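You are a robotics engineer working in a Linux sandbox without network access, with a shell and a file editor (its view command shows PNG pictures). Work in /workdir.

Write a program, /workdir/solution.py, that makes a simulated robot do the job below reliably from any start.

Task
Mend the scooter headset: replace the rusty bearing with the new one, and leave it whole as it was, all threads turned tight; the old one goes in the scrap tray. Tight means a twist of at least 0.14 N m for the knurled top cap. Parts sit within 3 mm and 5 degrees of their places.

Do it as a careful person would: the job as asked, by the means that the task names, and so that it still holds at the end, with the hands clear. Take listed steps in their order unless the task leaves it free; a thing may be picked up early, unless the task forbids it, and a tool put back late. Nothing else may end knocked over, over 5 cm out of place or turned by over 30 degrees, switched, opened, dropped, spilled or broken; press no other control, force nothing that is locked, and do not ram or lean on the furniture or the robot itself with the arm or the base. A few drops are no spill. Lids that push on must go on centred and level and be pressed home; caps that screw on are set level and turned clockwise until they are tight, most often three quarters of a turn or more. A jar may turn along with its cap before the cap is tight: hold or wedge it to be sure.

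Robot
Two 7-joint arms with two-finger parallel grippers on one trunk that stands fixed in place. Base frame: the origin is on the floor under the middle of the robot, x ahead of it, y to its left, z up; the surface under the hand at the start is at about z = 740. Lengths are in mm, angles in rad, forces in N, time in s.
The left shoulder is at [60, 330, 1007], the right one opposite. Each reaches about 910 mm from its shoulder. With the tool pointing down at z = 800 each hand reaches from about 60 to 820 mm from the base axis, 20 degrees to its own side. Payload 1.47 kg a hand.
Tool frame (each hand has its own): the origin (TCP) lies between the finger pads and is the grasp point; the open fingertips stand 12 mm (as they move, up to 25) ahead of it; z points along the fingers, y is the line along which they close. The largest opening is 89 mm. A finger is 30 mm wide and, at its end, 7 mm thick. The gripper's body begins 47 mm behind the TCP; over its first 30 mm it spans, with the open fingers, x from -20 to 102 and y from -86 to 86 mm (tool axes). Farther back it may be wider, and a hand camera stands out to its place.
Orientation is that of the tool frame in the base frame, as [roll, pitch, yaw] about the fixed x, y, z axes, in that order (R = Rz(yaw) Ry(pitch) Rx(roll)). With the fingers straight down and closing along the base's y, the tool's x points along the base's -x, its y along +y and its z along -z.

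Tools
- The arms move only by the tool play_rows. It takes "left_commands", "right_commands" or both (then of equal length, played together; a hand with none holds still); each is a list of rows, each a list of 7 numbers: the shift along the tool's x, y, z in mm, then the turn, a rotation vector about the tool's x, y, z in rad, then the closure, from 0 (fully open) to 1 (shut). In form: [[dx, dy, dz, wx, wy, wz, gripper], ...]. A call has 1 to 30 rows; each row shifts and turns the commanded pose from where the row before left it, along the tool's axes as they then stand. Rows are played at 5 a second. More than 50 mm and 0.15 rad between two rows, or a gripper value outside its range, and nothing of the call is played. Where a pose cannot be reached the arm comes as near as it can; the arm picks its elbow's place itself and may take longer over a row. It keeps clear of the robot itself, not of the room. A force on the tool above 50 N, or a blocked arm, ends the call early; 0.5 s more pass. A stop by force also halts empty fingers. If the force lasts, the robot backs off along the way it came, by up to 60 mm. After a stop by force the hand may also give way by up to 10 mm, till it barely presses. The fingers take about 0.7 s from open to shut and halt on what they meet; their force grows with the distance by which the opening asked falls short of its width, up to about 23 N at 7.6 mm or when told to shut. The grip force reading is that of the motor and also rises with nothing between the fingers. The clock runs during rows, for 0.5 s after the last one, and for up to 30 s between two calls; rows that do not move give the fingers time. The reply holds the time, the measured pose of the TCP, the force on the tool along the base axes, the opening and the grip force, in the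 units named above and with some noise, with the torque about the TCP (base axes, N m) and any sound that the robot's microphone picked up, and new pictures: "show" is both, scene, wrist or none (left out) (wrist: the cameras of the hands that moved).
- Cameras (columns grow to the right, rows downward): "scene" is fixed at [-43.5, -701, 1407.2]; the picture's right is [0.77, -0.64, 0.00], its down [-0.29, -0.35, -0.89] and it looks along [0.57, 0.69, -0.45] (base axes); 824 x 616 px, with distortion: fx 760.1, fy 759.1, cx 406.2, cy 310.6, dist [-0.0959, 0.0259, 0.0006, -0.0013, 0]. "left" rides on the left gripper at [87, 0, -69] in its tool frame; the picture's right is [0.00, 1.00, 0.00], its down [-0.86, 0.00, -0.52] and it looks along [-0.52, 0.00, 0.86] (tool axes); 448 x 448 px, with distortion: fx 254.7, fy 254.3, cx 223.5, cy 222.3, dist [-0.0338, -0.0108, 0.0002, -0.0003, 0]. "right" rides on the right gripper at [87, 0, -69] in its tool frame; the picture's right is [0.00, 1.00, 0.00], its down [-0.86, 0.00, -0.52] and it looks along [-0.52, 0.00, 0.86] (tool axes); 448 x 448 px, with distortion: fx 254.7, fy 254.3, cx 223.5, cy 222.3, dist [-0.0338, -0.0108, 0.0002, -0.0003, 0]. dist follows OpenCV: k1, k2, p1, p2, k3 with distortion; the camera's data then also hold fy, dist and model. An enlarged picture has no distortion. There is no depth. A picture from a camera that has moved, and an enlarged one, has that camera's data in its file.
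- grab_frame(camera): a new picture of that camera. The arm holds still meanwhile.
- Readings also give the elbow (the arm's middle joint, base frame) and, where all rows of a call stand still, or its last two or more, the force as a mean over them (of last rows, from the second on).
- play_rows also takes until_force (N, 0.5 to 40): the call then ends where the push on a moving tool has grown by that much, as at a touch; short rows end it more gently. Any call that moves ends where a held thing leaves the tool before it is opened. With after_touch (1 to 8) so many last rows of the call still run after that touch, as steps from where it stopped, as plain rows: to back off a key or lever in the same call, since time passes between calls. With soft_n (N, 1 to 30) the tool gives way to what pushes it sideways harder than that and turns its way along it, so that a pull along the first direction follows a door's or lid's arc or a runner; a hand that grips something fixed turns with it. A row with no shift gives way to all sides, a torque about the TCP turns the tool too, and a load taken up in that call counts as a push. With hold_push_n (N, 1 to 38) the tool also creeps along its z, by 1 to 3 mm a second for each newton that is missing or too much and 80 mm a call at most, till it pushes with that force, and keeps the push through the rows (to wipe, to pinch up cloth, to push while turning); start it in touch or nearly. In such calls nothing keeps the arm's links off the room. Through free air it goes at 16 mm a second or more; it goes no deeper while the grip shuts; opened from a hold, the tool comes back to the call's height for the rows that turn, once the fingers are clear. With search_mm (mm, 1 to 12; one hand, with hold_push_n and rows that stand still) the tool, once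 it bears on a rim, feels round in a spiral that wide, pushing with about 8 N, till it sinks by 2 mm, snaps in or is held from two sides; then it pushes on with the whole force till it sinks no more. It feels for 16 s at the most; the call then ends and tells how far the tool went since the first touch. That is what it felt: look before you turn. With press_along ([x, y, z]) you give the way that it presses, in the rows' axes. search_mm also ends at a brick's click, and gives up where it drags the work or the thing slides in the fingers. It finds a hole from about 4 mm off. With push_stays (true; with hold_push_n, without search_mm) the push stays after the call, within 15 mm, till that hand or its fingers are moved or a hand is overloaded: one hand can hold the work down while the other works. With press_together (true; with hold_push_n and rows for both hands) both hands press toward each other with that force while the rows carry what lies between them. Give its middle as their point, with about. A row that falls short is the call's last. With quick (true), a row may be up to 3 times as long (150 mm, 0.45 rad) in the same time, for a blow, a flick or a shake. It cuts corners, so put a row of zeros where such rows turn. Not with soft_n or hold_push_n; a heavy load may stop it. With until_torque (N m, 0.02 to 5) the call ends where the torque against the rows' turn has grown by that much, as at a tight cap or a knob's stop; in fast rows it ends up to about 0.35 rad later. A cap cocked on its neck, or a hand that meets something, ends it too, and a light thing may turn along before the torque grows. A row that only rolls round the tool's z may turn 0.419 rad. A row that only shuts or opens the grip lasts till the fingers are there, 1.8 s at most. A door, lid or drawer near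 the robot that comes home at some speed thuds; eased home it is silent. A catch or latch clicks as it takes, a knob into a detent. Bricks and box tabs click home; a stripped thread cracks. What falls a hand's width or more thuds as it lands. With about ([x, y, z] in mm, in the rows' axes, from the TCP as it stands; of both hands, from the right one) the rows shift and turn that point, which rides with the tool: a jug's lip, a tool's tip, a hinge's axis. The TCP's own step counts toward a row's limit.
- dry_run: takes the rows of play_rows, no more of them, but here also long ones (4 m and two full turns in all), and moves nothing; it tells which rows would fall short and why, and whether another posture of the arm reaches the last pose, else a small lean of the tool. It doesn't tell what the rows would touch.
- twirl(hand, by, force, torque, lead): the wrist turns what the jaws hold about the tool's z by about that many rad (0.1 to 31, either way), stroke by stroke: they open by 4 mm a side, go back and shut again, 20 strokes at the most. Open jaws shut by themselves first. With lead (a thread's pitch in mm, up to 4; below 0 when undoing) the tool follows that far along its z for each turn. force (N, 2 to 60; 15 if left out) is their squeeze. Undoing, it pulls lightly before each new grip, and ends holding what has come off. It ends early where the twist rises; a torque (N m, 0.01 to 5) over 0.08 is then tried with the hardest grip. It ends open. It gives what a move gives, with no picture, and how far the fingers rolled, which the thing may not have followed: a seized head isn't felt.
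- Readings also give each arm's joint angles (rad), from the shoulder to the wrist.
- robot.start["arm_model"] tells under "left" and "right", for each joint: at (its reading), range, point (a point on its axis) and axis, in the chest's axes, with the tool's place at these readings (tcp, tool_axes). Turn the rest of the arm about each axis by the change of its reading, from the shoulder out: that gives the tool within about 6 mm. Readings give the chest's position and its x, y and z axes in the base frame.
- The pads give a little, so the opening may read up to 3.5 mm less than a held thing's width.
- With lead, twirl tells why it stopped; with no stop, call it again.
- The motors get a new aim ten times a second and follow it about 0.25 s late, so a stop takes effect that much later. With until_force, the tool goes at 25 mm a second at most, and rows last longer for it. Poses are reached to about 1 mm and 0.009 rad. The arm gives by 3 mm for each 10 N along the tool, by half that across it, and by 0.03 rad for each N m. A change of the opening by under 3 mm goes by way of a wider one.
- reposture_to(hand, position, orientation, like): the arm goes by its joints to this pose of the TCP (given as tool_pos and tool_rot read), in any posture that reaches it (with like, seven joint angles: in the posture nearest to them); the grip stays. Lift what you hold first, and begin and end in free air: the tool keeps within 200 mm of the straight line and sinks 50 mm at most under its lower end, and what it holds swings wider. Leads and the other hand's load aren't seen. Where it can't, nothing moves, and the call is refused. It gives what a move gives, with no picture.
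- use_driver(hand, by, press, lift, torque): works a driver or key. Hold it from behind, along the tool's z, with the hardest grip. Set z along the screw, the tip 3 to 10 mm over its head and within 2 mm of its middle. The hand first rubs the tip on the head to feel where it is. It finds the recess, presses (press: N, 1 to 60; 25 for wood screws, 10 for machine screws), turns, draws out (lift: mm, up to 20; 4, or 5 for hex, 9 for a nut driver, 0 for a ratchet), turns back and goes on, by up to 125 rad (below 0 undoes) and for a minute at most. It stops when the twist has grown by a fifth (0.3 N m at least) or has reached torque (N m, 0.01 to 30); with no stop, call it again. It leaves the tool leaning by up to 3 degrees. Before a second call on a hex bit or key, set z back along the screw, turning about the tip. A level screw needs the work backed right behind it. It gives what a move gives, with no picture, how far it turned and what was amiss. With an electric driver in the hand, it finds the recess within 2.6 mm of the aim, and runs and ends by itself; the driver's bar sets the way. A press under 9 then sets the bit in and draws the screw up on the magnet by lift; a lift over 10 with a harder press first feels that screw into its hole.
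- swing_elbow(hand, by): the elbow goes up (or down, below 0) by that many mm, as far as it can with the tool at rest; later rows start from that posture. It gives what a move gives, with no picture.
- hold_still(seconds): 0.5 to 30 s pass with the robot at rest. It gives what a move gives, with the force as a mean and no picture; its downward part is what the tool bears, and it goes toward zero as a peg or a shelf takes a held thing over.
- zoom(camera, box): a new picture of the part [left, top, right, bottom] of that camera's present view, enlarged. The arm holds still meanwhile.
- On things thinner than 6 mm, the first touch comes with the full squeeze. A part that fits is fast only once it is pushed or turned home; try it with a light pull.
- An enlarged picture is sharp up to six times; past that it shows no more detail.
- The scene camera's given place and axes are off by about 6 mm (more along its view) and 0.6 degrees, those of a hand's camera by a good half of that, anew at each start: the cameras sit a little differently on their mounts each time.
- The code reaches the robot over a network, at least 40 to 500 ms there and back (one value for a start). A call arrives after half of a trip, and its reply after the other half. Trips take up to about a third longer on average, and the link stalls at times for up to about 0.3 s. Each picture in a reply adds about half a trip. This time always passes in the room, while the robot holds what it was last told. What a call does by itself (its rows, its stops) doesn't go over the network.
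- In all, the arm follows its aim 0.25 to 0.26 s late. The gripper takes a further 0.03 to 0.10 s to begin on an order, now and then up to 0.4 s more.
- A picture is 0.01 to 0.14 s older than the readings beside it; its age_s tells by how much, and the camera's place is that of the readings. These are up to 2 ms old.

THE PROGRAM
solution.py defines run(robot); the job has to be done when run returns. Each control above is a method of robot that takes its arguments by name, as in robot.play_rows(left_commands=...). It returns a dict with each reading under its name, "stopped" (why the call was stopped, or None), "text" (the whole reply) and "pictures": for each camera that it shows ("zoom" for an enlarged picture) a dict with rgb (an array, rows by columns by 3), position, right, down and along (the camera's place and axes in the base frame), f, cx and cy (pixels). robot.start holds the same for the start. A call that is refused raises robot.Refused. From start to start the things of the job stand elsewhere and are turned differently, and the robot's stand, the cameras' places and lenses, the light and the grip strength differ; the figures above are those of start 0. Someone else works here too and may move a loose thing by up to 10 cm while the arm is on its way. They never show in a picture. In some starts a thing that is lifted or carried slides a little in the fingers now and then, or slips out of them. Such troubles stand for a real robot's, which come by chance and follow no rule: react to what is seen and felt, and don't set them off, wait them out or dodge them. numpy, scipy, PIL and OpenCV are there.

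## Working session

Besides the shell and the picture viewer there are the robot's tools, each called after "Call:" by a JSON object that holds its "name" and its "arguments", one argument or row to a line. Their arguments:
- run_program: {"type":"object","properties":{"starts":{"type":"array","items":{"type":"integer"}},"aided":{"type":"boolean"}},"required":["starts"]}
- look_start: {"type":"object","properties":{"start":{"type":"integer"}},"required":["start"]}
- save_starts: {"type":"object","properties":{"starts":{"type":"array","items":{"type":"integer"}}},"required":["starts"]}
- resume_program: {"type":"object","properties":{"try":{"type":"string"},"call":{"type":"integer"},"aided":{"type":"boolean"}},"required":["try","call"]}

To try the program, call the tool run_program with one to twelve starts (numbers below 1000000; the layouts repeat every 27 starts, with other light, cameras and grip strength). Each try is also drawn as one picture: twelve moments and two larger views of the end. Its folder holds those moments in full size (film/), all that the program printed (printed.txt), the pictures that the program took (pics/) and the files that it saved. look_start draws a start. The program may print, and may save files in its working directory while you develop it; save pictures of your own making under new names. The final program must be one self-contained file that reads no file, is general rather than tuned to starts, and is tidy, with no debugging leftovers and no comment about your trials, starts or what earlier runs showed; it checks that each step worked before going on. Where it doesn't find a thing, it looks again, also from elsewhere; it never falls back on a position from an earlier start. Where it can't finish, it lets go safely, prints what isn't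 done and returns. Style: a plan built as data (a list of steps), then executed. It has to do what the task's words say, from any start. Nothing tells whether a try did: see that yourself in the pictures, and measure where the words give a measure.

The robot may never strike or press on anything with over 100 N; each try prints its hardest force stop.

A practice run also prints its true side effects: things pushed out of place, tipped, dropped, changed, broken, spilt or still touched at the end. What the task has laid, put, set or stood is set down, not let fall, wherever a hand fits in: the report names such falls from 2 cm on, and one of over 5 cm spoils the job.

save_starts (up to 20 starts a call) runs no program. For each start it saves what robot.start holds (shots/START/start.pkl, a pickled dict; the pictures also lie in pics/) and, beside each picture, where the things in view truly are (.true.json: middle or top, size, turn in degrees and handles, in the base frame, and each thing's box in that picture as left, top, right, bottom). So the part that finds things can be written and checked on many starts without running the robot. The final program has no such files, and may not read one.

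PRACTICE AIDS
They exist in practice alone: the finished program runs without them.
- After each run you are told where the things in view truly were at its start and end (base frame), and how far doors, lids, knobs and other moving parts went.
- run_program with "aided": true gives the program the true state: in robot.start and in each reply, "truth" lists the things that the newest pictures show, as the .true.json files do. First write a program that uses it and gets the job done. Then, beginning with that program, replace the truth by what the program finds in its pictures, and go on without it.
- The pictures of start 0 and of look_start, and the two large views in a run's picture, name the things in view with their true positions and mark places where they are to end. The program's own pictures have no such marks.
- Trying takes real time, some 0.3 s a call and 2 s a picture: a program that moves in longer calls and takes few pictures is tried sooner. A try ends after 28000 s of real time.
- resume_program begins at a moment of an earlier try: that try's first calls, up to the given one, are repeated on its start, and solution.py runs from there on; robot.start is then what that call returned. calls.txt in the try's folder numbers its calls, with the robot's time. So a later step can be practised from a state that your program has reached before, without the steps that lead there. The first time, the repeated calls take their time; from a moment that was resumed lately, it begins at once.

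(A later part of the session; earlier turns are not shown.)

View /workdir/view/a.png

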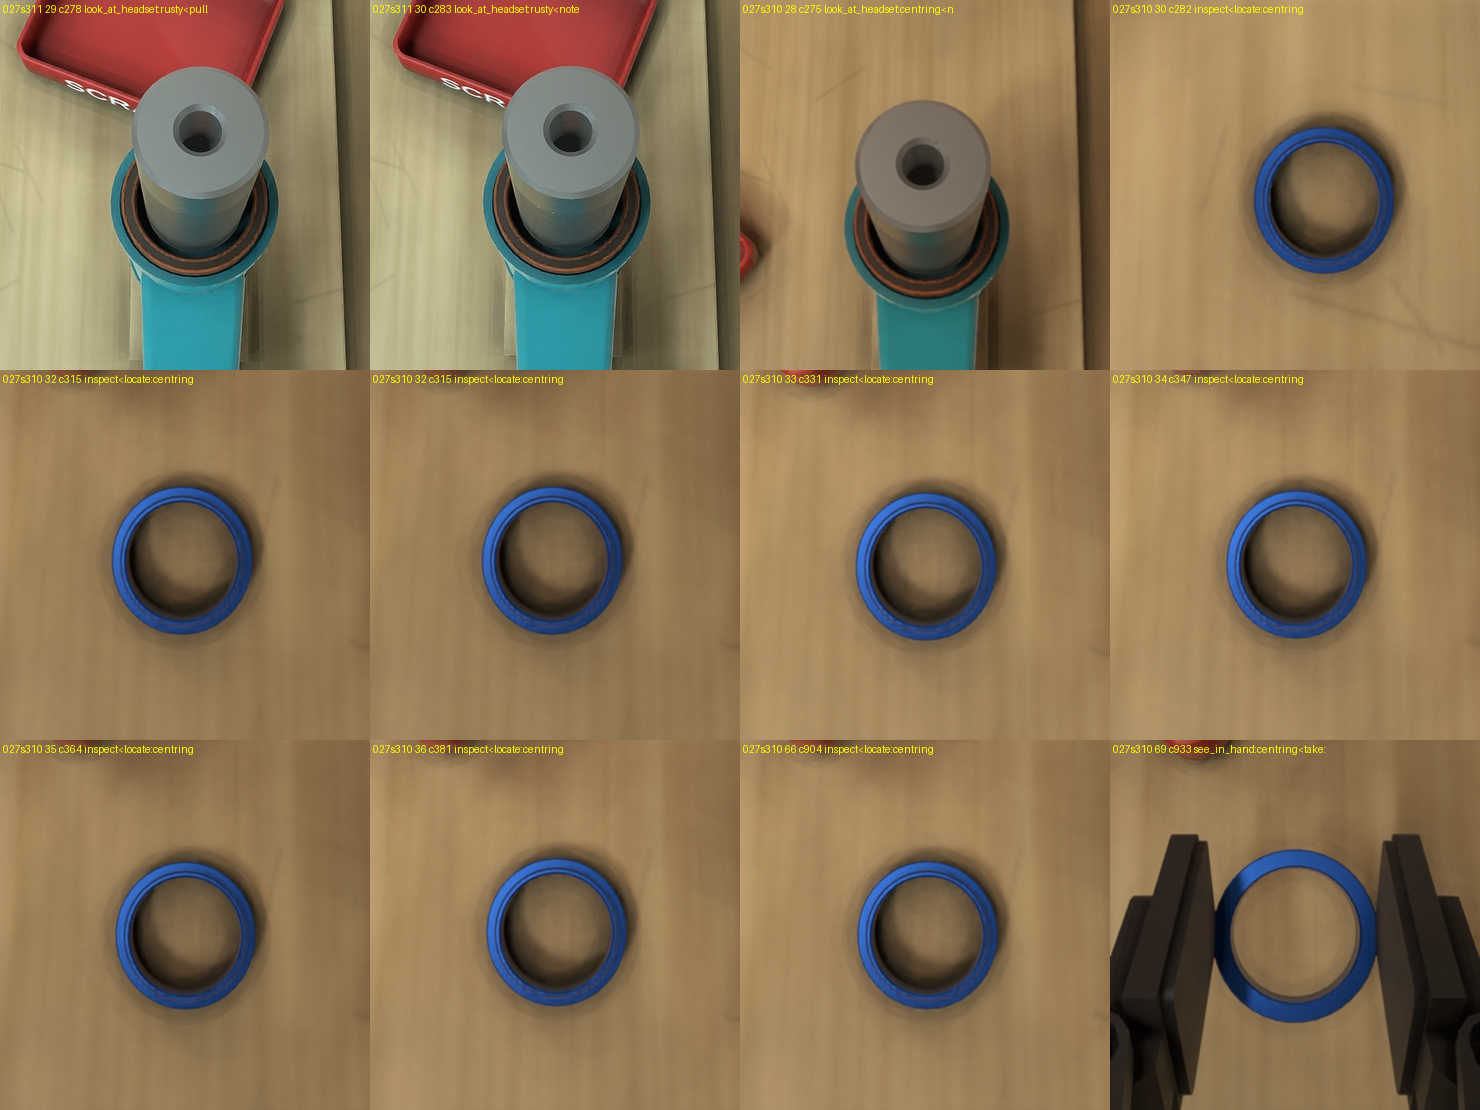

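```bash
cd /workdir; ls; wc -l main.py; sed -n 1,420p main.py
```

```text
dev.py
drops.py
ed.py
fallback_v2.py
falls.pkl
geo.py
ik.py
inject.py
lg.py
lib0.py
main.py
main_v1.py
main_v2.py
main_v3_ok.py
main_v4_pre.py
main_v4a.py
main_v5a.py
main_v5b.py
mix.py
mock.py
mont.py
mounts.pkl
p3.py
pics
proto.py
runs
scen_drop.py
shots
shots.py
solution.py
start0
summ.py
t1.py
t10.py
t11.py
t12.py
t13.py
t14.py
t15.py
t16.py
t17.py
t18.py
t19.py
t2.py
t20.py
t21.py
t22.py
t3.py
t4.py
t5.py
t6.py
t7.py
t8.py
t9.py
tour.py
v3a.py
v3b.py
view
vis.py
1718 main.py
"""Replace the rusty bearing of a scooter headset and put the headset together again.

The right hand does the work. It holds each ring by the lower corners of its pads with the tool
leaning 45 degrees, so that the fingers reach down beside the steerer and the hand's camera looks
straight down through the ring. A part that has fallen or been moved is sought, stood upright and
taken again. Lengths are in mm and angles in degrees unless stated otherwise.
"""
import math
from collections import deque, namedtuple
from functools import lru_cache
from itertools import accumulate, product

import cv2
import numpy as np
from scipy.optimize import least_squares, minimize
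from scipy.spatial.transform import Rotation

# ---------------------------------------------------------------- ways to hold things

# corner: where on the fingertips' edge (tool x) the part is pinched
# play: how much wider than the part the fingers open
Hold = namedtuple('Hold', 'width lean corner play')


def corner_hold(width, lean, play=18):
    """A hold with the lowest corners of the pads."""
    return Hold(width, lean, -15 * max(-1, min(1, lean / 25)), play)


# ---------------------------------------------------------------- the things of the job

Colour = namedtuple('Colour', 'hue spread saturation value')
ORANGE = Colour(24, 9, (0.74, 2), (0.15, 2))
ANY_ORANGE = Colour(24, 13, (0.64, 2), (0.15, 2))
YELLOW = Colour(42, 8, (0.63, 2), (0.2, 2))
VIOLET = Colour(275, 28, (0.3, 2), (0.1, 2))
NAVY = Colour(219, 20, (0.35, 2), (0.1, 2))
GREEN = Colour(115, 42, (0.25, 2), (0.1, 2))
RED = Colour(1, 11, (0.48, 2), (0.12, 2))
RUST = Colour(19, 8.5, (0.2, 0.8), (0.04, 0.45))
BLACK = Colour(0, 360, (-1, 0.42), (-1, 0.28))
STEEL = Colour(0, 360, (-1, 0.26), (0.2, 2))

# body: height of the piece that is held (the cap's stem comes under it)
# seat: height of the part's top over the steerer's top when it is in place
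# grip: how far under its top the fingers take it
# band: inner and outer radius of its coloured face
# edges: (radius, height over its top) of the circles seen from above
# underside: (radii, half width, contrast) of a circle that shows only when it is upside down
Part = namedtuple('Part', 'name hold height body seat grip colour band edges underside', defaults=(None,))
RING = corner_hold(35.4, 45)
SPACER_EDGES = ((17.8, 0), (15.25, 0), (14.55, -0.8))
BEARING_EDGES = ((20.75, 0), (19.8, 0), (17.7, 0), (16.55, 0))
CAP = Part('top cap', corner_hold(38, 20), 26, 14, 15, 9.5, STEEL, (0, 17), ((17.2, 0), (18.7, -1.2)),
           ((4.5,), 2.5, 0.2))
CLAMP = Part('bar clamp', corner_hold(40, 45), 40, 40, 1, 20, ORANGE, (15, 20), ((20.25, 0), (15.55, 0)))
PURPLE = Part('purple spacer', RING, 9.7, 9.7, -39, 7.9, VIOLET, (14.7, 17.7), SPACER_EDGES)
GOLD = Part('gold spacer', RING, 9.7, 9.7, -48.7, 7.9, YELLOW, (14.7, 17.7), SPACER_EDGES)
COVER = Part('dust cover', corner_hold(48, 45), 10.6, 10.6, -58.4, 9.2, BLACK, (16, 23.5), ((24.2, -4), (14.6, -1)),
             ((18.6, 19, 19.4, 19.8), 0.5, 0.07))
BLUE = Part('centring ring', corner_hold(37, 45), 9, 9, -65, 5, NAVY, (14.7, 18.5), ((18.55, 0), (14.7, 0)),
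            ((16.4, 16.8, 17.2), 0.4, 0.035))
OLD = Part('rusty bearing', corner_hold(41.5, 45), 9, 9, -71, 4.8, RUST, (16.6, 20.7), BEARING_EDGES)
NEW = Part('new bearing', corner_hold(41.5, 45), 9, 9, -71, 5.3, GREEN, (17.7, 19.8), BEARING_EDGES)
STEERER_EDGES = ((5.6, -1), (13.05, -1), (14.3, -2.3))
STEERER_WIDTH = 28.4
BORE_EDGE = ((14.6, 0),)          # the lower end of the clamp's bore
LUGS = 13                         # the clamp's lugs stand out this far
THREAD_PITCH = 1.0
LEAST_TURN = 600                  # a cap that is tight after less than this is cocked
TIGHT = 0.14                      # N m

# Places near the scooter are given to its side (toward the robot), to its rear and over the board.
BOARD_DROP = 305                  # the board lies this far under the steerer's top
BOARD_SIDES, BOARD_ENDS, BOARD_THICK = (-85, 235), (-350, 510), 12
TABLE_SIDE = 275
STAND = 10                        # height of the new bearing's stand
TRAY_SIZE, TRAY_RIM, TRAY_FLOOR = (100, 130), 25, 4
ROW = 150                         # parts are laid out this far to the side
# Blocks: their spans to the side, to the rear and in height, and a radius that is added all round.
SCOOTER = [((0, 0), (0, 0), (0, 240), 26), ((0, 0), (-35, 35), (0, 112), 24), ((-38, 38), (-50, 50), (0, 30), 0),
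           *[((-16, 16), (back, back + 25), (165 - 1.4 * back - 45, 225 - 1.4 * back), 0) for back in (10, 35, 60)],
           *[((-50, 50), (back, back + 50), (34 + 0.176 * back, 70 + 0.176 * back), 0) for back in range(68, 360, 50)],
           ((-38, 38), (365, 490), (0, 140), 0), ((-22, 22), (350, 490), (0, 182), 0)]
# The hand stays near the board: the leaflet stands behind it and a wall beyond its front end.
OUT_OF_BOUNDS = [((-900, -135), (-170, 900), (-50, 300), 0), ((-900, -200), (-900, 900), (-50, 300), 0),
                 ((-900, 900), (-900, -505), (-50, 900), 0)]

# ---------------------------------------------------------------- the robot

SHOULDER = np.array([60.0, -330.0, 1007.0])
UPPER_ARM, FOREARM = 298, 385
WRIST_BACK = 247                  # from the TCP back to the wrist
EYE_HEIGHT = 137                  # the camera stands this far over a ring in the fingers
ELBOW_RANGE = (0.45, 3.0)         # rad
EASY_POSTURE = [0.5, 0.1, 0.0, 1.7, 0.8, 1.25, -1.55]
LEFT_REST = dict(position=[357, 238, 1645], orientation=[-2.19, 0.98, -2.4], like=[0.3, -0.15, 0, 0.5, 0, 1.55, -2.64])
LOOKOUTS = ((400, -150, 1200), (510, -140, 1180), (400, 0, 1200), (480, -300, 1200))
OPEN = 89
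WIDE_TURN = 40
STROKE = 120                      # turn of the cap with one grip
LEANS = (-30, -15, 0, 20, 45, 60, 70)
LEAN_LIMITS = (-45, 70)           # what the board allows when a part is laid down
TOPPLE = 115                      # turned this far, an upside-down part falls the right way up

UP = np.array([0.0, 0.0, 1.0])


class Mishap(Exception):
    """A step did not go as meant; it may be tried again."""


def unit(heading):
    angle = np.radians(heading)
    return np.stack([np.cos(angle), np.sin(angle), 0 * angle], -1)


def bearing_of(vector):
    return math.degrees(math.atan2(vector[1], vector[0]))


def angle_between(a, b):
    return math.degrees(math.acos(np.clip(a @ b / np.linalg.norm(a) / np.linalg.norm(b), -1, 1)))


def wrap(angle):
    return (angle + 180) % 360 - 180


def in_wrist_range(heading):
    """The same heading within the one turn that the wrist can go through."""
    return wrap(heading - 35) + 35


def at_height(point, z):
    return np.array([point[0], point[1], z], float)


def apart(a, b):
    return math.hypot(a[0] - b[0], a[1] - b[1])


def attitude(heading, tilt, spin=0):
    """The axes of a thing that is spun about its own axis and then tilted toward heading."""
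    return Rotation.from_euler('ZYZ', [heading, tilt, spin], degrees=True).as_matrix()


AROUND = unit(np.arange(0, 360, 5.0))
RADIUS = np.hypot(*np.mgrid[-40:41, -40:41])


# ---------------------------------------------------------------- seeing

# How a loose part lies: the middle of its body, its own upward axis, the way of the clamp's lugs,
# and whether that is known well enough to take it straight to the headset.
Rest = namedtuple('Rest', 'middle axis lugs sure', defaults=(UP, None, False))


class View:
    """A picture with its camera, corrected by how the camera really sits on its mount."""

    def __init__(self, picture, mount=np.zeros(6)):
        self.picture = picture
        self.rgb = np.asarray(picture['rgb'], np.float32) / 255
        self.focal = np.array([picture['f'], picture.get('fy', picture['f'])])
        self.middle = np.array([picture['cx'], picture['cy']])
        self.distortion = np.array(picture.get('dist', np.zeros(5)), float)
        self.given_axes = np.array([picture['right'], picture['down'], picture['along']], float).T
        self.given_position = np.array(picture['position'], float)
        self.position = self.given_position + self.given_axes @ mount[:3]
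        self.axes = self.given_axes @ Rotation.from_rotvec(mount[3:]).as_matrix()

    def pixels(self, points):
        local = (points - self.position) @ self.axes
        flat = np.clip(local[..., :2] / np.maximum(local[..., 2:], 1), -1.3, 1.3)
        x, y = flat[..., 0], flat[..., 1]
        k1, k2, p1, p2 = self.distortion[:4]
        r2 = x * x + y * y
        gain = 1 + k1 * r2 + k2 * r2 * r2
        bent = np.stack([x * gain + 2 * p1 * x * y + p2 * (r2 + 2 * x * x),
                         y * gain + 2 * p2 * x * y + p1 * (r2 + 2 * y * y)], -1)
        return bent * self.focal + self.middle

    def ray(self, pixel):
        flat = ((np.array(pixel) - self.middle) / self.focal).reshape(1, 1, 2)
        way = self.axes @ np.append(cv2.undistortPoints(flat, np.eye(3), self.distortion), 1)
        return way / np.linalg.norm(way)

    def in_line(self, point, z):
        """The place at height z that is seen where point is."""
        return self.position + (point - self.position) * (z - self.position[2]) / (point[2] - self.position[2])

    def sample(self, image, points):
        pixels = self.pixels(points).astype(np.float32)
        values = cv2.remap(image, pixels.reshape(-1, pixels.shape[-2], 2), None, cv2.INTER_LINEAR)
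        return values.reshape(pixels.shape[:-1] + image.shape[2:])

    def likeness(self, colour):
        """How much each pixel has that colour, from 0 to 1."""
        hue, saturation, value = cv2.split(cv2.cvtColor(cv2.blur(self.rgb, (2, 2)), cv2.COLOR_RGB2HSV))
        like = np.clip((colour.spread - np.abs(wrap(hue - colour.hue))) / 5 + 0.5, 0, 1)
        for channel, (low, high) in ((saturation, colour.saturation), (value, colour.value)):
            like *= np.clip(np.minimum(channel - low, high - channel) / 0.08 + 0.5, 0, 1)
        return like

    def ground_plan(self, colour, middle, reach):
        """The likeness laid out on the level plane through middle, 1 mm a cell; and the cells' places."""
        steps = np.arange(-reach, reach + 1.0)
        places = middle + np.stack(np.meshgrid(steps, steps, [0.0]), -1)[:, :, 0]
        return self.sample(self.likeness(colour), places), places

    def contrast(self, centres, radii, half):
        """The step in colour across level circles, in every direction."""
        inner, outer = (self.sample(self.rgb, centres[..., None, :] + r[..., None, None] * AROUND)
                        for r in (radii - half, radii + half))
        return np.linalg.norm(np.sqrt(outer) - np.sqrt(inner), axis=-1)


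def bare_steel(view):
    """The colour of steel, as it is told from the wood in this picture."""
    wood = np.median(cv2.cvtColor(view.rgb, cv2.COLOR_RGB2HSV)[..., 1])
    return STEEL._replace(saturation=(-1, 0.82 * wood))


def peaks(view, colour, guess, reach, face, around, least):
    """The places within reach of guess that have the colour on the face and not around it, the best first."""
    kernel = face / face.sum() - sum(area / area.sum() for area in around if area.any())
    plan, places = view.ground_plan(colour, guess, reach + 40)
    score, places = cv2.filter2D(plan, -1, kernel.astype(np.float32))[40:-40, 40:-40], places[40:-40, 40:-40]
    found = []
    while score.max() > least:
        found.append(places[np.unravel_index(np.argmax(score), score.shape)])
        score[np.linalg.norm(places - found[-1], axis=-1) < 35] = 0
    return found


def spots(view, part, guess, reach):
    """The places that look like the part from above."""
    inner, margin = (0, 12) if part in (CAP, CLAMP) else (part.band[0], 5)
    colour, least = (bare_steel(view), 0.55) if part is CAP else (part.colour, 0.3)
    around = (np.abs(RADIUS - part.hold.width / 2 - margin) < 2, RADIUS < inner - 4)
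    return peaks(view, colour, guess, reach, (RADIUS >= inner) & (RADIUS <= part.band[1]), around, least)


def rim_colour(view, part):
    return bare_steel(view) if part in (NEW, CAP) else part.colour


def patches(view, part, guess, reach):
    """The places that look like the part in any attitude."""
    radius = part.hold.width / 2
    halo = np.abs(RADIUS - radius - 9) < 4
    return peaks(view, rim_colour(view, part), guess, reach, RADIUS < radius, (halo, halo), 0.13)


def fit_circles(view, guess, edges, span, depth):
    """The top centre of a level part with these edges, and the share of them that is seen.

    It is sought within span of guess sideways and within depth along the line of sight.
    """
    steps = np.arange(-span, span + 0.01, 0.5)
    sight = (guess - view.position) / (guess - view.position)[2]
    grid = guess + np.stack(np.meshgrid(steps, steps, [0.0]), -1).reshape(-1, 3)
    grid = (grid[:, None] + np.arange(-depth, depth + 0.01, 2.0)[:, None] * sight).reshape(-1, 3)
    score = sum(np.minimum(view.contrast(grid + height * UP, np.array(radius), 0.4), 0.15).mean(-1)
                for radius, height in edges)
    centre = grid[np.argmax(score)]
    radii, heights = np.repeat(np.array(edges, float), len(AROUND), axis=0).T

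    def misses(top):
        hits = view.position + rays * ((top[2] + heights - view.position[2]) / rays[:, 2])[:, None]
        return np.linalg.norm(hits[:, :2] - top[:2], axis=1) - radii

    for window in (0.7, 0.5):
        offsets = np.arange(-window, window + 0.01, 0.05)
        profile = np.hstack([view.contrast(centre + height * UP, radius + offsets, 0.3)
                             for radius, height in edges])
        peak = profile.max(0)
        crest = np.maximum(profile - 0.7 * peak, 0) + 1e-9
        found = radii + offsets @ crest / crest.sum(0)
        rays = centre + heights[:, None] * UP + found[:, None] * np.tile(AROUND, (len(edges), 1)) - view.position
        weights = np.clip(peak / 0.1, 0, 1) * (peak > np.maximum(profile[0], profile[-1]))
        centre = least_squares(lambda top: np.append(weights * misses(top), (top[2] - guess[2]) / (3 * depth + 0.1)),
                               centre, loss='soft_l1', f_scale=0.08).x
    return centre, float(np.mean((weights > 0.4) & (np.abs(misses(centre)) < 0.25)))


def solve_mount(views, centres):
    """The camera's seat that makes one fixed point of its sightings; the point; the worst miss."""
    seen = [(centre - view.position) @ view.axes for view, centre in zip(views, centres)]

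    def misses(x):
        turn = Rotation.from_rotvec(x[3:6]).as_matrix()
        rows = [x[:3] / 3, x[3:6] / 0.004]
        for view, local in zip(views, seen):
            miss = ((x[6:] - view.given_position) @ view.given_axes - x[:3]) @ turn - local
            sight = local / np.linalg.norm(local)
            rows.append((miss - 0.85 * sight * (miss @ sight)) / 0.15)
        return np.concatenate(rows)

    answer = least_squares(misses, np.append(np.zeros(6), centres[0]), x_scale='jac')
    return answer.x[:6], answer.x[6:], 0.15 * np.abs(answer.fun[6:]).max()


def clamp_ray(view):
    """The line of sight to the largest orange patch, or None."""
    count, _, stats, middles = cv2.connectedComponentsWithStats((view.likeness(ORANGE) > 0.5).astype(np.uint8))
    if count < 2 or stats[1:, cv2.CC_STAT_AREA].max() < 60:
        return None
    return view.position, view.ray(middles[1 + np.argmax(stats[1:, cv2.CC_STAT_AREA])])


def crossing(first, second):
    """Where two lines come nearest, and how near."""
    (a, u), (b, v) = first, second
    s, t = np.linalg.lstsq(np.stack([u, -v], 1), b - a, rcond=None)[0]
    return (a + s * u + b + t * v) / 2, np.linalg.norm(a + s * u - b - t * v)


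def lug_heading(view, top):
    """The way in which the clamp's two lugs point."""
    ways = unit(np.arange(0, 360, 0.25))
    points = top - 3 * UP + np.linspace(25, 30, 6)[:, None, None] * ways
    orange = (view.sample(view.likeness(ANY_ORANGE), points) > 0.5).mean(0) > 0.5
    rough = bearing_of(orange @ ways)
    turns = wrap(np.arange(0, 360, 0.25) - rough)
    turns = turns[orange & (np.abs(turns) < 35)]
    if len(turns) < 60 or not 28 < np.ptp(turns) < 55:
        raise Mishap("the clamp's lugs are not to be seen")
    return wrap(rough + (turns.min() + turns.max()) / 2)


def tray_corners(view, guess, reach):
    """The corners of the tray's rim, or None unless its whole outline is seen."""
    plan, places = view.ground_plan(RED, guess, reach)
    mask = cv2.morphologyEx((plan > 0.5).astype(np.uint8), cv2.MORPH_OPEN, np.ones((3, 3)))
    count, labels, stats, _ = cv2.connectedComponentsWithStats(mask)
    large = [label for label in range(1, count) if stats[label, cv2.CC_STAT_AREA] > 400]
    if not large:
        return None
    box = cv2.minAreaRect(places[np.isin(labels, large)][:, :2].astype(np.float32))
    if np.abs(np.sort(box[1]) - TRAY_SIZE).max() > 16:
        return None
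    return np.array([at_height(corner, guess[2]) for corner in cv2.boxPoints(box)])


def ring_of(radius, *heights):
    return np.vstack([radius * AROUND[::3] + height * UP for height in heights])


# The clamp in its own frame (x along the lugs) as convex pieces: corners, shade, place in depth.
GROUND, PAINT, BOLT = range(3)
CLAMP_PIECES = [(ring_of(20.25, -20, 20), PAINT, (0, 0, 0)),
                (np.array(list(product((19, 32), (-9.7, 9.7), (-20, 20)))), PAINT, (26, 0, 0)),
                *[(ring_of(4.3, -10, -14)[:, [0, 2, 1]] + (26, 0, z), BOLT, (26, -12, 0)) for z in (-10, 10)],
                *[(ring_of(2.4, 10)[:, [0, 2, 1]] + (26, 0, z), BOLT, (26, 10, 0)) for z in (-10, 10)]]
CLAMP_MOUTHS = (ring_of(14.6, -20), ring_of(14.6, 20))
# The ways in which it can lie: tilt, spin and the height of its middle.
CLAMP_RESTS = ((0, 0, 20), (180, 0, 20), (90, 70, 20), (90, -70, 20), (90, 0, 32), (90, 180, 20))


def clamp_rest(view, guess, ground, may_be_over):
    """How the clamp lies near guess, by its outline and its bolts; or None."""
    scale = 2 * np.linalg.norm(guess - view.position) / view.focal[0]
    dark = BLACK._replace(saturation=(-1, 0.62), value=(-1, 0.55 * np.median(view.rgb.max(-1))))
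    paint, bolts = (cv2.resize(view.likeness(colour), None, fx=scale, fy=scale, interpolation=cv2.INTER_AREA)
                    for colour in (ANY_ORANGE, dark))

    def misfit(values, tilt, spin, height):
        middle, axes = at_height(values, ground + height), attitude(values[2], tilt, spin)
        eye, drawing = (view.position - middle) @ axes, np.zeros(paint.shape, np.uint8)

        def outline(corners):
            return cv2.convexHull((view.pixels(middle + corners @ axes.T) * scale * 8).astype(np.int32))

        for corners, shade, _ in sorted(CLAMP_PIECES, key=lambda piece: -np.linalg.norm(eye - piece[2])):
            cv2.fillConvexPoly(drawing, outline(corners), shade, shift=3)
        area, bore = cv2.intersectConvexConvex(*map(outline, CLAMP_MOUTHS))
        if area > 0:
            cv2.fillConvexPoly(drawing, bore.astype(np.int32), GROUND, shift=3)
        gain = (2 * paint[drawing == PAINT] - 1).sum() + 4 * (bolts[drawing == BOLT] - 0.3).sum()
        return -gain / max(paint.sum(), 2500) + (0.1 if tilt and not may_be_over else 0)

    fits = []
    for way in CLAMP_RESTS:
        starts = [at_height(guess - 3 * attitude(heading, *way[:2])[:, 0], heading) for heading in range(0, 360, 15)]
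        for start in sorted(starts, key=lambda values: misfit(values, *way))[:4]:
            search = dict(initial_simplex=np.vstack([start, start + np.diag([3, 3, 8])]), xatol=0.3, fatol=0.01)
            fit = minimize(misfit, start, way, method='Nelder-Mead', options=search)
            fits.append((fit.fun, tuple(fit.x), way))
    miss, values, (tilt, spin, height) = min(fits)
    axes = attitude(values[2], tilt, spin)
    return Rest(at_height(values, ground + height), axes[:, 2], axes[:, 0]) if miss < -0.45 else None


def cap_rest(view, guess, ground):
    """How the cap lies near guess, by the rims of its head: level, keeled over or on its rim; or None."""
    sight = view.position - guess
    shades = cv2.GaussianBlur(np.sqrt(view.rgb), (0, 0), 0.3 * view.focal[0] / np.linalg.norm(sight))
    grid = np.array([[(x, y, 0.0)] for x, y in product(range(-12, 13), repeat=2)])

    def edginess(points, tangents):
        across = np.cross(tangents, sight)
        across *= 0.7 / np.linalg.norm(across, axis=1, keepdims=True)
        inner, outer = (view.sample(shades, points + sign * across) for sign in (-1, 1))
        return np.minimum(np.linalg.norm(outer - inner, axis=-1) / 0.08, 1)

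    def fit(heading, tilt, height):
        middles, axes = view.in_line(guess, ground + height) + grid, attitude(heading, tilt)
        ways, axis = AROUND[::2] @ axes.T, axes[:, 2]
        near = math.copysign(CAP.body / 2, sight @ axis) * axis
        shown = ways @ sight > 0
        rims = np.vstack([near + 18.6 * ways, 18.6 * ways[shown] - near])
        score = (edginess(middles + rims, np.cross(axis, np.vstack([ways, ways[shown]]))) - 0.35).sum(-1) / len(ways)
        if tilt == 90:
            ends = np.array([side * axes[:, 1] + along * axis for side in (-18.6, 18.6) for along in (-5, -2, 2, 5)])
            score *= edginess(middles + ends, axis[None]).reshape(-1, 2, 4).mean(-1).min(-1)
        return score.max(), Rest(middles[np.argmax(score), 0], axis)

    score, rest = max(fit(0, 0, 19), fit(0, 0, 7), key=lambda result: result[0])
```

```bash
cd /workdir; sed -n 420,860p main.py
```

```text
    score, rest = max(fit(0, 0, 19), fit(0, 0, 7), key=lambda result: result[0])
    if score < 0.82:
        tumbled = [fit(heading, *way) for heading in range(0, 360, 10) for way in ((41, 17.7), (90, 19))]
        score, rest = max((score, rest), *tumbled, key=lambda result: result[0])
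    if abs(rest.axis[2]) < 0.1:
        ends = view.sample(view.rgb, rest.middle + np.array([[[-13], [13]]]) * rest.axis).max(-1)[0]
        rest = rest._replace(axis=rest.axis * (1 if ends[0] < ends[1] else -1))
    return rest if score > 0.4 else None

def rim_rest(view, ring, guess, ground):
    """How a ring near guess stands on its rim or leans steeply; or None."""
    width = ring.hold.width
    for rough in patches(view, ring, view.in_line(guess, ground + width / 2), 35):
        plan, places = view.ground_plan(rim_colour(view, ring), rough, 40)
        points = places[(plan > 0.4) & (RADIUS < width / 2 + 7)][:, :2]
        ways = np.linalg.svd(points - points.mean(0), full_matrices=False)[2]
        low, high = np.percentile(points @ ways.T, (1, 99), axis=0)
        length, breadth = high - low
        if -12 < length - width < 5 and breadth < 0.8 * width:
            return Rest(at_height((low + high) / 2 @ ways, ground + width / 2), at_height(ways[1], 0))
    return None


def upside_down(view, part, top, lugs):
    if part is CLAMP:
        heads = np.array(list(product((23.5, 25, 27, 28.5), (11.5, 12.3, 13.1), (-10,))))
        right, left = (view.sample(view.rgb, (top + heads * (1, side, 1) @ attitude(bearing_of(lugs), 0).T)[None])
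                       for side in (-1, 1))
        return (left @ (1, 0, -0.8)).mean() < (right @ (1, 0, -0.8)).mean()
    if part.underside is None:
        return False
    radii, half, contrast = part.underside
    return np.median(view.contrast(top, np.array(radii), half), axis=-1).max() > contrast


def make_out(view, part, guess, ground, may_be_over):
    """How the part rests on the ground near guess, or None if it is not there."""
    middle = view.in_line(guess, ground + min(part.height, 28))
    found = spots(view, part, middle, 30)
    if not found and part is CAP and may_be_over:
        found = patches(view, part, middle, 30)
    if not found:
        return None if part in (CAP, CLAMP) else rim_rest(view, part, guess, ground)
    rough, lugs = found[0], None
    if part in (CAP, CLAMP):
        rest = cap_rest(view, rough, ground) if part is CAP else clamp_rest(view, rough, ground, may_be_over)
        if rest is None or abs(rest.axis[2]) < 0.9:
            return rest
        rough, lugs = view.in_line(rest.middle + part.body / 2 * UP, ground + part.height), rest.lugs
    top, share = fit_circles(view, rough, part.edges, 3, 14)
    if share < 0.25:
        top = rough
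    if may_be_over and upside_down(view, part, top, lugs):
        return Rest(view.in_line(top, ground + part.body) - part.body / 2 * UP, -UP, lugs)
    raised = part.height < 20 and share > 0.4 and top[2] > ground + part.height + 0.6 * STAND
    level = ground + part.height + (STAND if raised else 0)
    squarely = part is not CLAMP or angle_between(view.position - top, UP) < 15
    sure = share > 0.4 and abs(top[2] - level) < 5 and squarely
    return Rest(view.in_line(top, level) - part.body / 2 * UP, UP, lugs, sure)


# ---------------------------------------------------------------- moving

def fingertip(opening):
    """How far the fingertips stand ahead of the TCP; they swing on links as they close."""
    return math.sqrt(55 ** 2 - (opening / 2 - 9) ** 2) - 29.94


def pinch(hold):
    """The point of the pads that takes the part, in the tool's frame."""
    return np.array([hold.corner, 0.0, fingertip(hold.width)])


class Place(namedtuple('Place', 'hold point heading')):
    """Where the hand is: the pinch of a hold at a point, with the fingers leaning toward heading."""

    @property
    def axes(self):
        (c, s), (cl, sl) = ((math.cos(a), math.sin(a)) for a in np.radians([self.heading, self.hold.lean]))
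        return np.array([[c * cl, s, c * sl], [s * cl, -c, s * sl], [sl, 0, -cl]])

    @property
    def pose(self):
        axes = self.axes
        return self.point - axes @ pinch(self.hold), axes

    def moved(self, by):
        return self._replace(point=self.point + by)

    def at_height(self, z):
        return self._replace(point=at_height(self.point, z))

    def leaning(self, lean):
        return self._replace(hold=self.hold._replace(lean=lean))

    def resembles(self, other, within):
        return (np.linalg.norm(self.point - other.point) < within and abs(self.heading - other.heading) < 22
                and self.hold.lean == other.hold.lean)


def path(places, step):
    """The places after the first with more between them, at most step and 8 degrees apart."""
    found = []
    for a, b in zip(places, places[1:]):
        shift, turn, lean = b.point - a.point, b.heading - a.heading, b.hold.lean - a.hold.lean
        count = max(1, math.ceil(max(np.linalg.norm(shift) / step, math.hypot(turn, lean) / 7.9)))
        found += [Place(b.hold, a.point + shift * share, a.heading + turn * share).leaning(a.hold.lean + lean * share)
                  for share in np.linspace(0, 1, count + 1)[1:]]
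    return found


@lru_cache
def hand_outline(opening):
    """Balls (x, y, z, radius) in the tool's frame: the fingers, the body, the camera and the wrist."""
    half, tip = opening / 2, fingertip(opening)
    finger = [*[(x, half + 3.5, tip - 4, 4.5) for x in (-11, 0, 11)], *[(x, half + 5, tip - 20, 8) for x in (-7, 7)]]
    body = [(0, half + 13, -25, 17), (0, 0.6 * half + 38, -52, 20), (0, 35, -88, 32)]
    middle = [(88, 0, -72, 20), (55, 0, -92, 20), (0, 0, -125, 43), (0, 0, -185, 45), (0, 0, -WRIST_BACK, 58)]
    return np.array([(x, side * y, z, r) for x, y, z, r in finger + body for side in (-1, 1)] + middle)


FINGER_BALLS, FOREARM_BALLS = 10, 6


def wrist_and_elbow(place):
    """Where the wrist is, and about where the elbow is when it is up."""
    position, axes = place.pose
    wrist = position - WRIST_BACK * axes[:, 2]
    span = np.linalg.norm(wrist - SHOULDER)
    bend = math.acos(np.clip((UPPER_ARM ** 2 + span ** 2 - FOREARM ** 2) / (2 * UPPER_ARM * span), -1, 1))
    rise = math.asin((wrist - SHOULDER)[2] / span) + bend
    return wrist, SHOULDER + UPPER_ARM * (math.cos(rise) * unit(bearing_of(wrist - SHOULDER)) + math.sin(rise) * UP)


def hand_balls(place):
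    """Balls (x, y, z, radius) in the base frame that cover the open hand."""
    position, axes = place.pose
    balls = hand_outline(round(min(place.hold.width + place.hold.play, OPEN)))
    return np.column_stack([position + balls[:, :3] @ axes.T, balls[:, 3]])


def underside(balls):
    return (balls[:, 2] - balls[:, 3]).min()


def strain(place):
    """A cost for how near the arm comes to its limits there."""
    wrist, elbow = wrist_and_elbow(place)
    span, skew = np.linalg.norm(wrist - SHOULDER), place.heading - bearing_of(wrist - SHOULDER)
    bend = angle_between(wrist - elbow, place.axes[:, 2])
    return (2 * max(0, 290 - span) + 3 * max(0, span - 670) + 2 * max(0, 30 - bend) + 2 * max(0, bend - 115)
            + 3 * max(0, abs(skew) - 135))


class Arm:
    """A model of the right arm, to foresee where its joints go as it follows the hand."""

    def __init__(self, start):
        model, chest = start['arm_model']['right'], np.array(start['chest axes'])
        self.readings, self.limits = np.array(model['at']), np.array(model['range']) + (0.03, -0.03)
        self.limits[3] = ELBOW_RANGE
        self.points = start['chest position'] + np.array([*model['point'], model['tcp']]) @ chest
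        self.axes, self.tool = np.array(model['axis']) @ chest, (model['tool_axes'] @ chest).T

    def bent(self, joints):
        """The places of the joints and the TCP, the joints' axes and the tool's axes."""
        turns = Rotation.from_rotvec(self.axes * (joints - self.readings)[:, None]).as_matrix()
        turns = np.array(list(accumulate(turns, np.matmul)))
        links, axes = (np.einsum('nij,nj->ni', turns, ways) for ways in (np.diff(self.points, axis=0), self.axes))
        return np.cumsum([self.points[0], *links], axis=0), axes, turns[-1] @ self.tool

    def forearm(self, joints, places):
        """Balls that cover the forearm on its way through the places; None if a joint comes to its end.

        The joints change as little as they can from one place to the next.
        """
        low, high = np.minimum(self.limits[:, 0], joints - 0.02), np.maximum(self.limits[:, 1], joints + 0.02)
        balls = []
        for position, tool in (place.pose for place in places):
            for _ in range(8):
                points, axes, now = self.bent(joints)
                miss = np.append((position - points[-1]) / 300, Rotation.from_matrix(tool @ now.T).as_rotvec())
                if np.linalg.norm(miss) < 0.01:
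                    break
                rates = np.hstack([np.cross(axes, points[-1] - points[:-1]) / 300, axes])
                step = rates @ np.linalg.solve(rates.T @ rates + 1e-4 * np.eye(6), miss)
                joints = joints + step / max(1, np.abs(step).max() / 0.3)
            if np.linalg.norm(miss) > 0.01 or np.any((joints < low) | (joints > high)):
                return None
            housing = [points[5] + side * axes[5] for side in (-35, 35)]
            balls += [[*point, 52] for point in (*np.linspace(points[3], points[5], 5)[:-1], *housing)]
        return np.array(balls)


class Hand:
    """The right hand with its camera."""

    def __init__(self, robot):
        self.robot = robot
        self.state = robot.start
        self.closure = 0.0
        self.load = None          # the part in the fingers
        self.load_width = 0
        self.hold = RING          # how it is held
        self.lost = None          # the part that has just slipped
        self.aim = None           # the place that it was last sent to
        self.barred = []          # the aims on the way to which it was stopped
        self.mount = np.zeros(6)
        self.lens = View(robot.start['pictures']['right'])
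        self.eye = (self.lens.position - self.position) @ self.axes
        self.eye_axes = self.axes.T @ self.lens.axes

    @property
    def position(self):
        return np.array(self.state['right_tool_pos'], float)

    @property
    def axes(self):
        return Rotation.from_euler('xyz', self.state['right_tool_rot']).as_matrix()

    @property
    def heading(self):
        return in_wrist_range(bearing_of(self.axes[:, 1]) + 90)

    @property
    def force(self):
        return np.array(self.state.get('right_mean force', self.state['right_ft_force']), float)

    @property
    def twist(self):
        return self.state['right_wrist_torque'][2]

    @property
    def opening(self):
        return self.state['right_grip_width']

    @property
    def joints(self):
        return np.array(self.state['right_joint angles'], float)

    @property
    def wound_up(self):
        return abs(self.joints[2]) > 0.7 or abs(self.joints[4]) > 2.1 or self.joints[5] < -0.3

    def point(self, hold):
        return self.position + self.axes @ pinch(hold)

    def place(self, hold):
        ahead = self.axes[:, 2]
        lean = math.degrees(math.atan2(ahead @ unit(self.heading), -ahead[2]))
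        return Place(hold._replace(lean=lean), self.point(hold), self.heading)

    def rows_to(self, poses, longest=1):
        rows, (position, axes) = [], (self.position, self.axes)
        for next_position, next_axes in poses:
            shift, turn = next_position - position, Rotation.from_matrix(axes.T @ next_axes).as_rotvec()
            count = 1 + int(max(np.linalg.norm(shift) / 49, np.linalg.norm(turn) / 0.149) / longest)
            for i in range(count):
                now = axes @ Rotation.from_rotvec(turn * i / count).as_matrix()
                rows.append([*(shift @ now / count).tolist(), *(turn / count).tolist(), self.closure])
            position, axes = next_position, next_axes
        return rows

    def still(self, count):
        return [[0, 0, 0, 0, 0, 0, self.closure]] * count

    def play(self, rows, **limit):
        """Plays the rows and tells why they stopped, if they did."""
        for first in range(0, len(rows), 30):
            self.state = self.robot.play_rows(right_commands=rows[first:first + 30], **limit)
            stopped = self.state['stopped']
            if self.load and (self.opening < self.load_width - 3.5 or 'left the tool' in (stopped or '')):
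                self.lost, self.load = self.load, None
                raise Mishap(f'the {self.lost.name} slipped in the fingers')
            if stopped:
                return stopped
        return None

    def follow(self, poses, **limit):
        """Goes through the poses and comes to rest; True if the limit on force or twist ended that."""
        stopped = self.play(self.rows_to(poses) + self.still(2), **limit)
        if stopped and 'left the tool' in stopped:
            nearest = np.argmin([np.linalg.norm(position - self.position) + 200 * np.linalg.norm(axes - self.axes)
                                 for position, axes in poses])
            return self.follow(poses[nearest:], **limit)
        if stopped:
            self.play(self.still(2))
            if not limit or 'asked' not in stopped:
                self.barred.append(self.aim)
                raise Mishap(f'the arm was stopped ({stopped})')
        elif np.linalg.norm(self.position - poses[-1][0]) > 15:
            raise Mishap('the arm fell short of its aim')
        return bool(stopped)

    def move(self, *places, step=40, **limit):
        self.aim = places[-1]
        return self.follow([place.pose for place in path([self.place(places[0].hold), *places], step)], **limit)

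    def shift(self, by, step=40, **limit):
        shares = np.linspace(0, 1, math.ceil(np.linalg.norm(by) / step + 1e-9) + 1)[1:]
        return self.follow([(self.position + share * by, self.axes) for share in shares], **limit)

    def can_move(self, *places):
        """Whether the arm gets through the places."""
        way = path([self.place(places[0].hold), *places], 40)
        rows = self.rows_to([place.pose for place in way[::-math.ceil(len(way) / 30)][::-1]], longest=10)
        return 'fall short' not in self.robot.dry_run(right_commands=rows)['text']

    def trim(self, place, within=0.6):
        """Takes up the small miss with which a move ends."""
        for _ in range(3):
            miss = place.point - self.point(place.hold)
            if np.linalg.norm(miss) > within:
                self.move(place.moved(-0.4 * miss))

    def steady_twist(self):
        """The twist as a mean of several readings."""
        readings = [self.twist]
        for _ in range(2):
            self.play(self.still(1))
            readings.append(self.twist)
        return np.mean(readings)

    def set_opening(self, opening):
        self.load = None
        closure = float(np.clip(1 - opening / OPEN, 0, 1))
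        if closure != self.closure:
            self.closure = closure
            self.play(self.still(3))

    def open_for(self, hold):
        self.set_opening(hold.width + hold.play)

    def grasp(self, part, hold, slack=0):
        """Shuts the fingers; True if they halt at the width of the hold."""
        self.set_opening(0)
        if max(hold.width - 3.5 - slack, 4) < self.opening < hold.width + 1.5 + (slack if part in (CAP, CLAMP) else 0):
            self.load, self.hold, self.load_width = part, hold, self.opening
        return self.load is part

    def unwind(self, place):
        """Goes to the place by the joints, ending in an easy posture."""
        position, axes = place.pose
        orientation = Rotation.from_matrix(axes).as_euler('xyz')
        self.state = self.robot.reposture_to(hand='right', position=position.tolist(),
                                             orientation=orientation.tolist(), like=EASY_POSTURE)
        self.play(self.still(2))

    def look(self):
        return View(self.robot.grab_frame(camera='right')['pictures']['right'], self.mount)

    def look_at(self, point, size):
        """An enlarged picture that spans about size around point."""
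        self.lens.position, self.lens.axes = self.position + self.axes @ self.eye, self.axes @ self.eye_axes
        edge = min(self.lens.rgb.shape[:2])
        half = np.clip(self.lens.focal[0] * size / 2 / np.linalg.norm(point - self.lens.position), edge / 12, edge / 2)
        middle = np.clip(self.lens.pixels(point), half, edge - half)
        box = [int(value) for value in (*(middle - half), *(middle + half))]
        return View(self.robot.zoom(camera='right', box=box)['pictures']['zoom'], self.mount)


# ---------------------------------------------------------------- the bench

def block_table(blocks):
    """The blocks as rows of the lower corner, the upper corner and the radius."""
    return np.array([[*np.array(spans).T.ravel(), radius] for *spans, radius in blocks]).reshape(-1, 7)


class Bench:
    """What is known of the things on the board."""

    def __init__(self, top):
        self.top = top            # middle of the steerer's top
        self.rear = -90           # heading from the headset to the rear wheel, and of the clamp's lugs
        self.tray = None          # corners of its rim
        self.stand = None         # where the new bearing stood
        self.stack = [OLD, BLUE, COVER, GOLD, PURPLE, CLAMP, CAP]
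        self.lying = {}           # the Rest of each loose part
        self.fallen = set()       # the parts that have slipped and may have turned over
        self.strokes = 0          # how many strokes the cap has been screwed in by

    @property
    def board(self):
        return self.top[2] - BOARD_DROP

    @property
    def front(self):
        return in_wrist_range(self.rear + 180)

    @property
    def frame(self):
        return np.array([unit(self.rear - 90), unit(self.rear), UP])

    def spot(self, side, back, height=0):
        return at_height(self.top, self.board) + np.array([side, back, height]) @ self.frame

    def local(self, points):
        return (points - at_height(self.top, self.board)) @ self.frame.T

    def seat(self, part):
        return self.top + part.seat * UP

    def carry_height(self, part):
        """Height of the pinch at which the part passes over the headset."""
        over = CAP.seat if CAP in self.stack else 0
        return self.top[2] + over + 14 + max(part.height - part.grip, 12)

    def in_tray(self, point, margin=0):
        if self.tray is None:
            return False
        return cv2.pointPolygonTest(self.tray[:, :2].astype(np.float32), tuple(point[:2]), True) > margin

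    def at_headset(self, point):
        return apart(point, self.top) < 25

    def ground(self, point):
        """The height of what a part at that place stands on."""
        if self.at_headset(point):
            return self.top[2] + (CLAMP.seat if CLAMP in self.stack else -10)
        side, back, _ = self.local(point)
        on_board = BOARD_SIDES[0] < side < BOARD_SIDES[1] and BOARD_ENDS[0] < back < BOARD_ENDS[1]
        return self.board + (TRAY_FLOOR if self.in_tray(point) else 0) - (0 if on_board else BOARD_THICK)

    def footing(self, part, point):
        """The height of what that part stands on at that place: the ground or another part."""
        return max([self.ground(point), *[top[2] for top in self.perches(part) if apart(top, point) < 28]])

    def perches(self, part):
        """The tops of the other loose parts, if that part may have fallen on one of them."""
        return [rest.middle + other.body / 2 * UP for other, rest in self.lying.items()
                if other is not part and part in self.fallen]

    def in_bounds(self, point):
        room = self.room(np.array([[*at_height(point, self.board), 0]]), block_table(OUT_OF_BOUNDS))
        return room > 10 and self.local(point)[0] < TABLE_SIDE and not self.at_headset(point)

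    def note_loose(self, part, point):
        self.stack = [other for other in self.stack if other is not part]
        self.lying[part] = Rest(at_height(point, self.ground(point) + part.height / 2))

    def post(self, top, radius):
```

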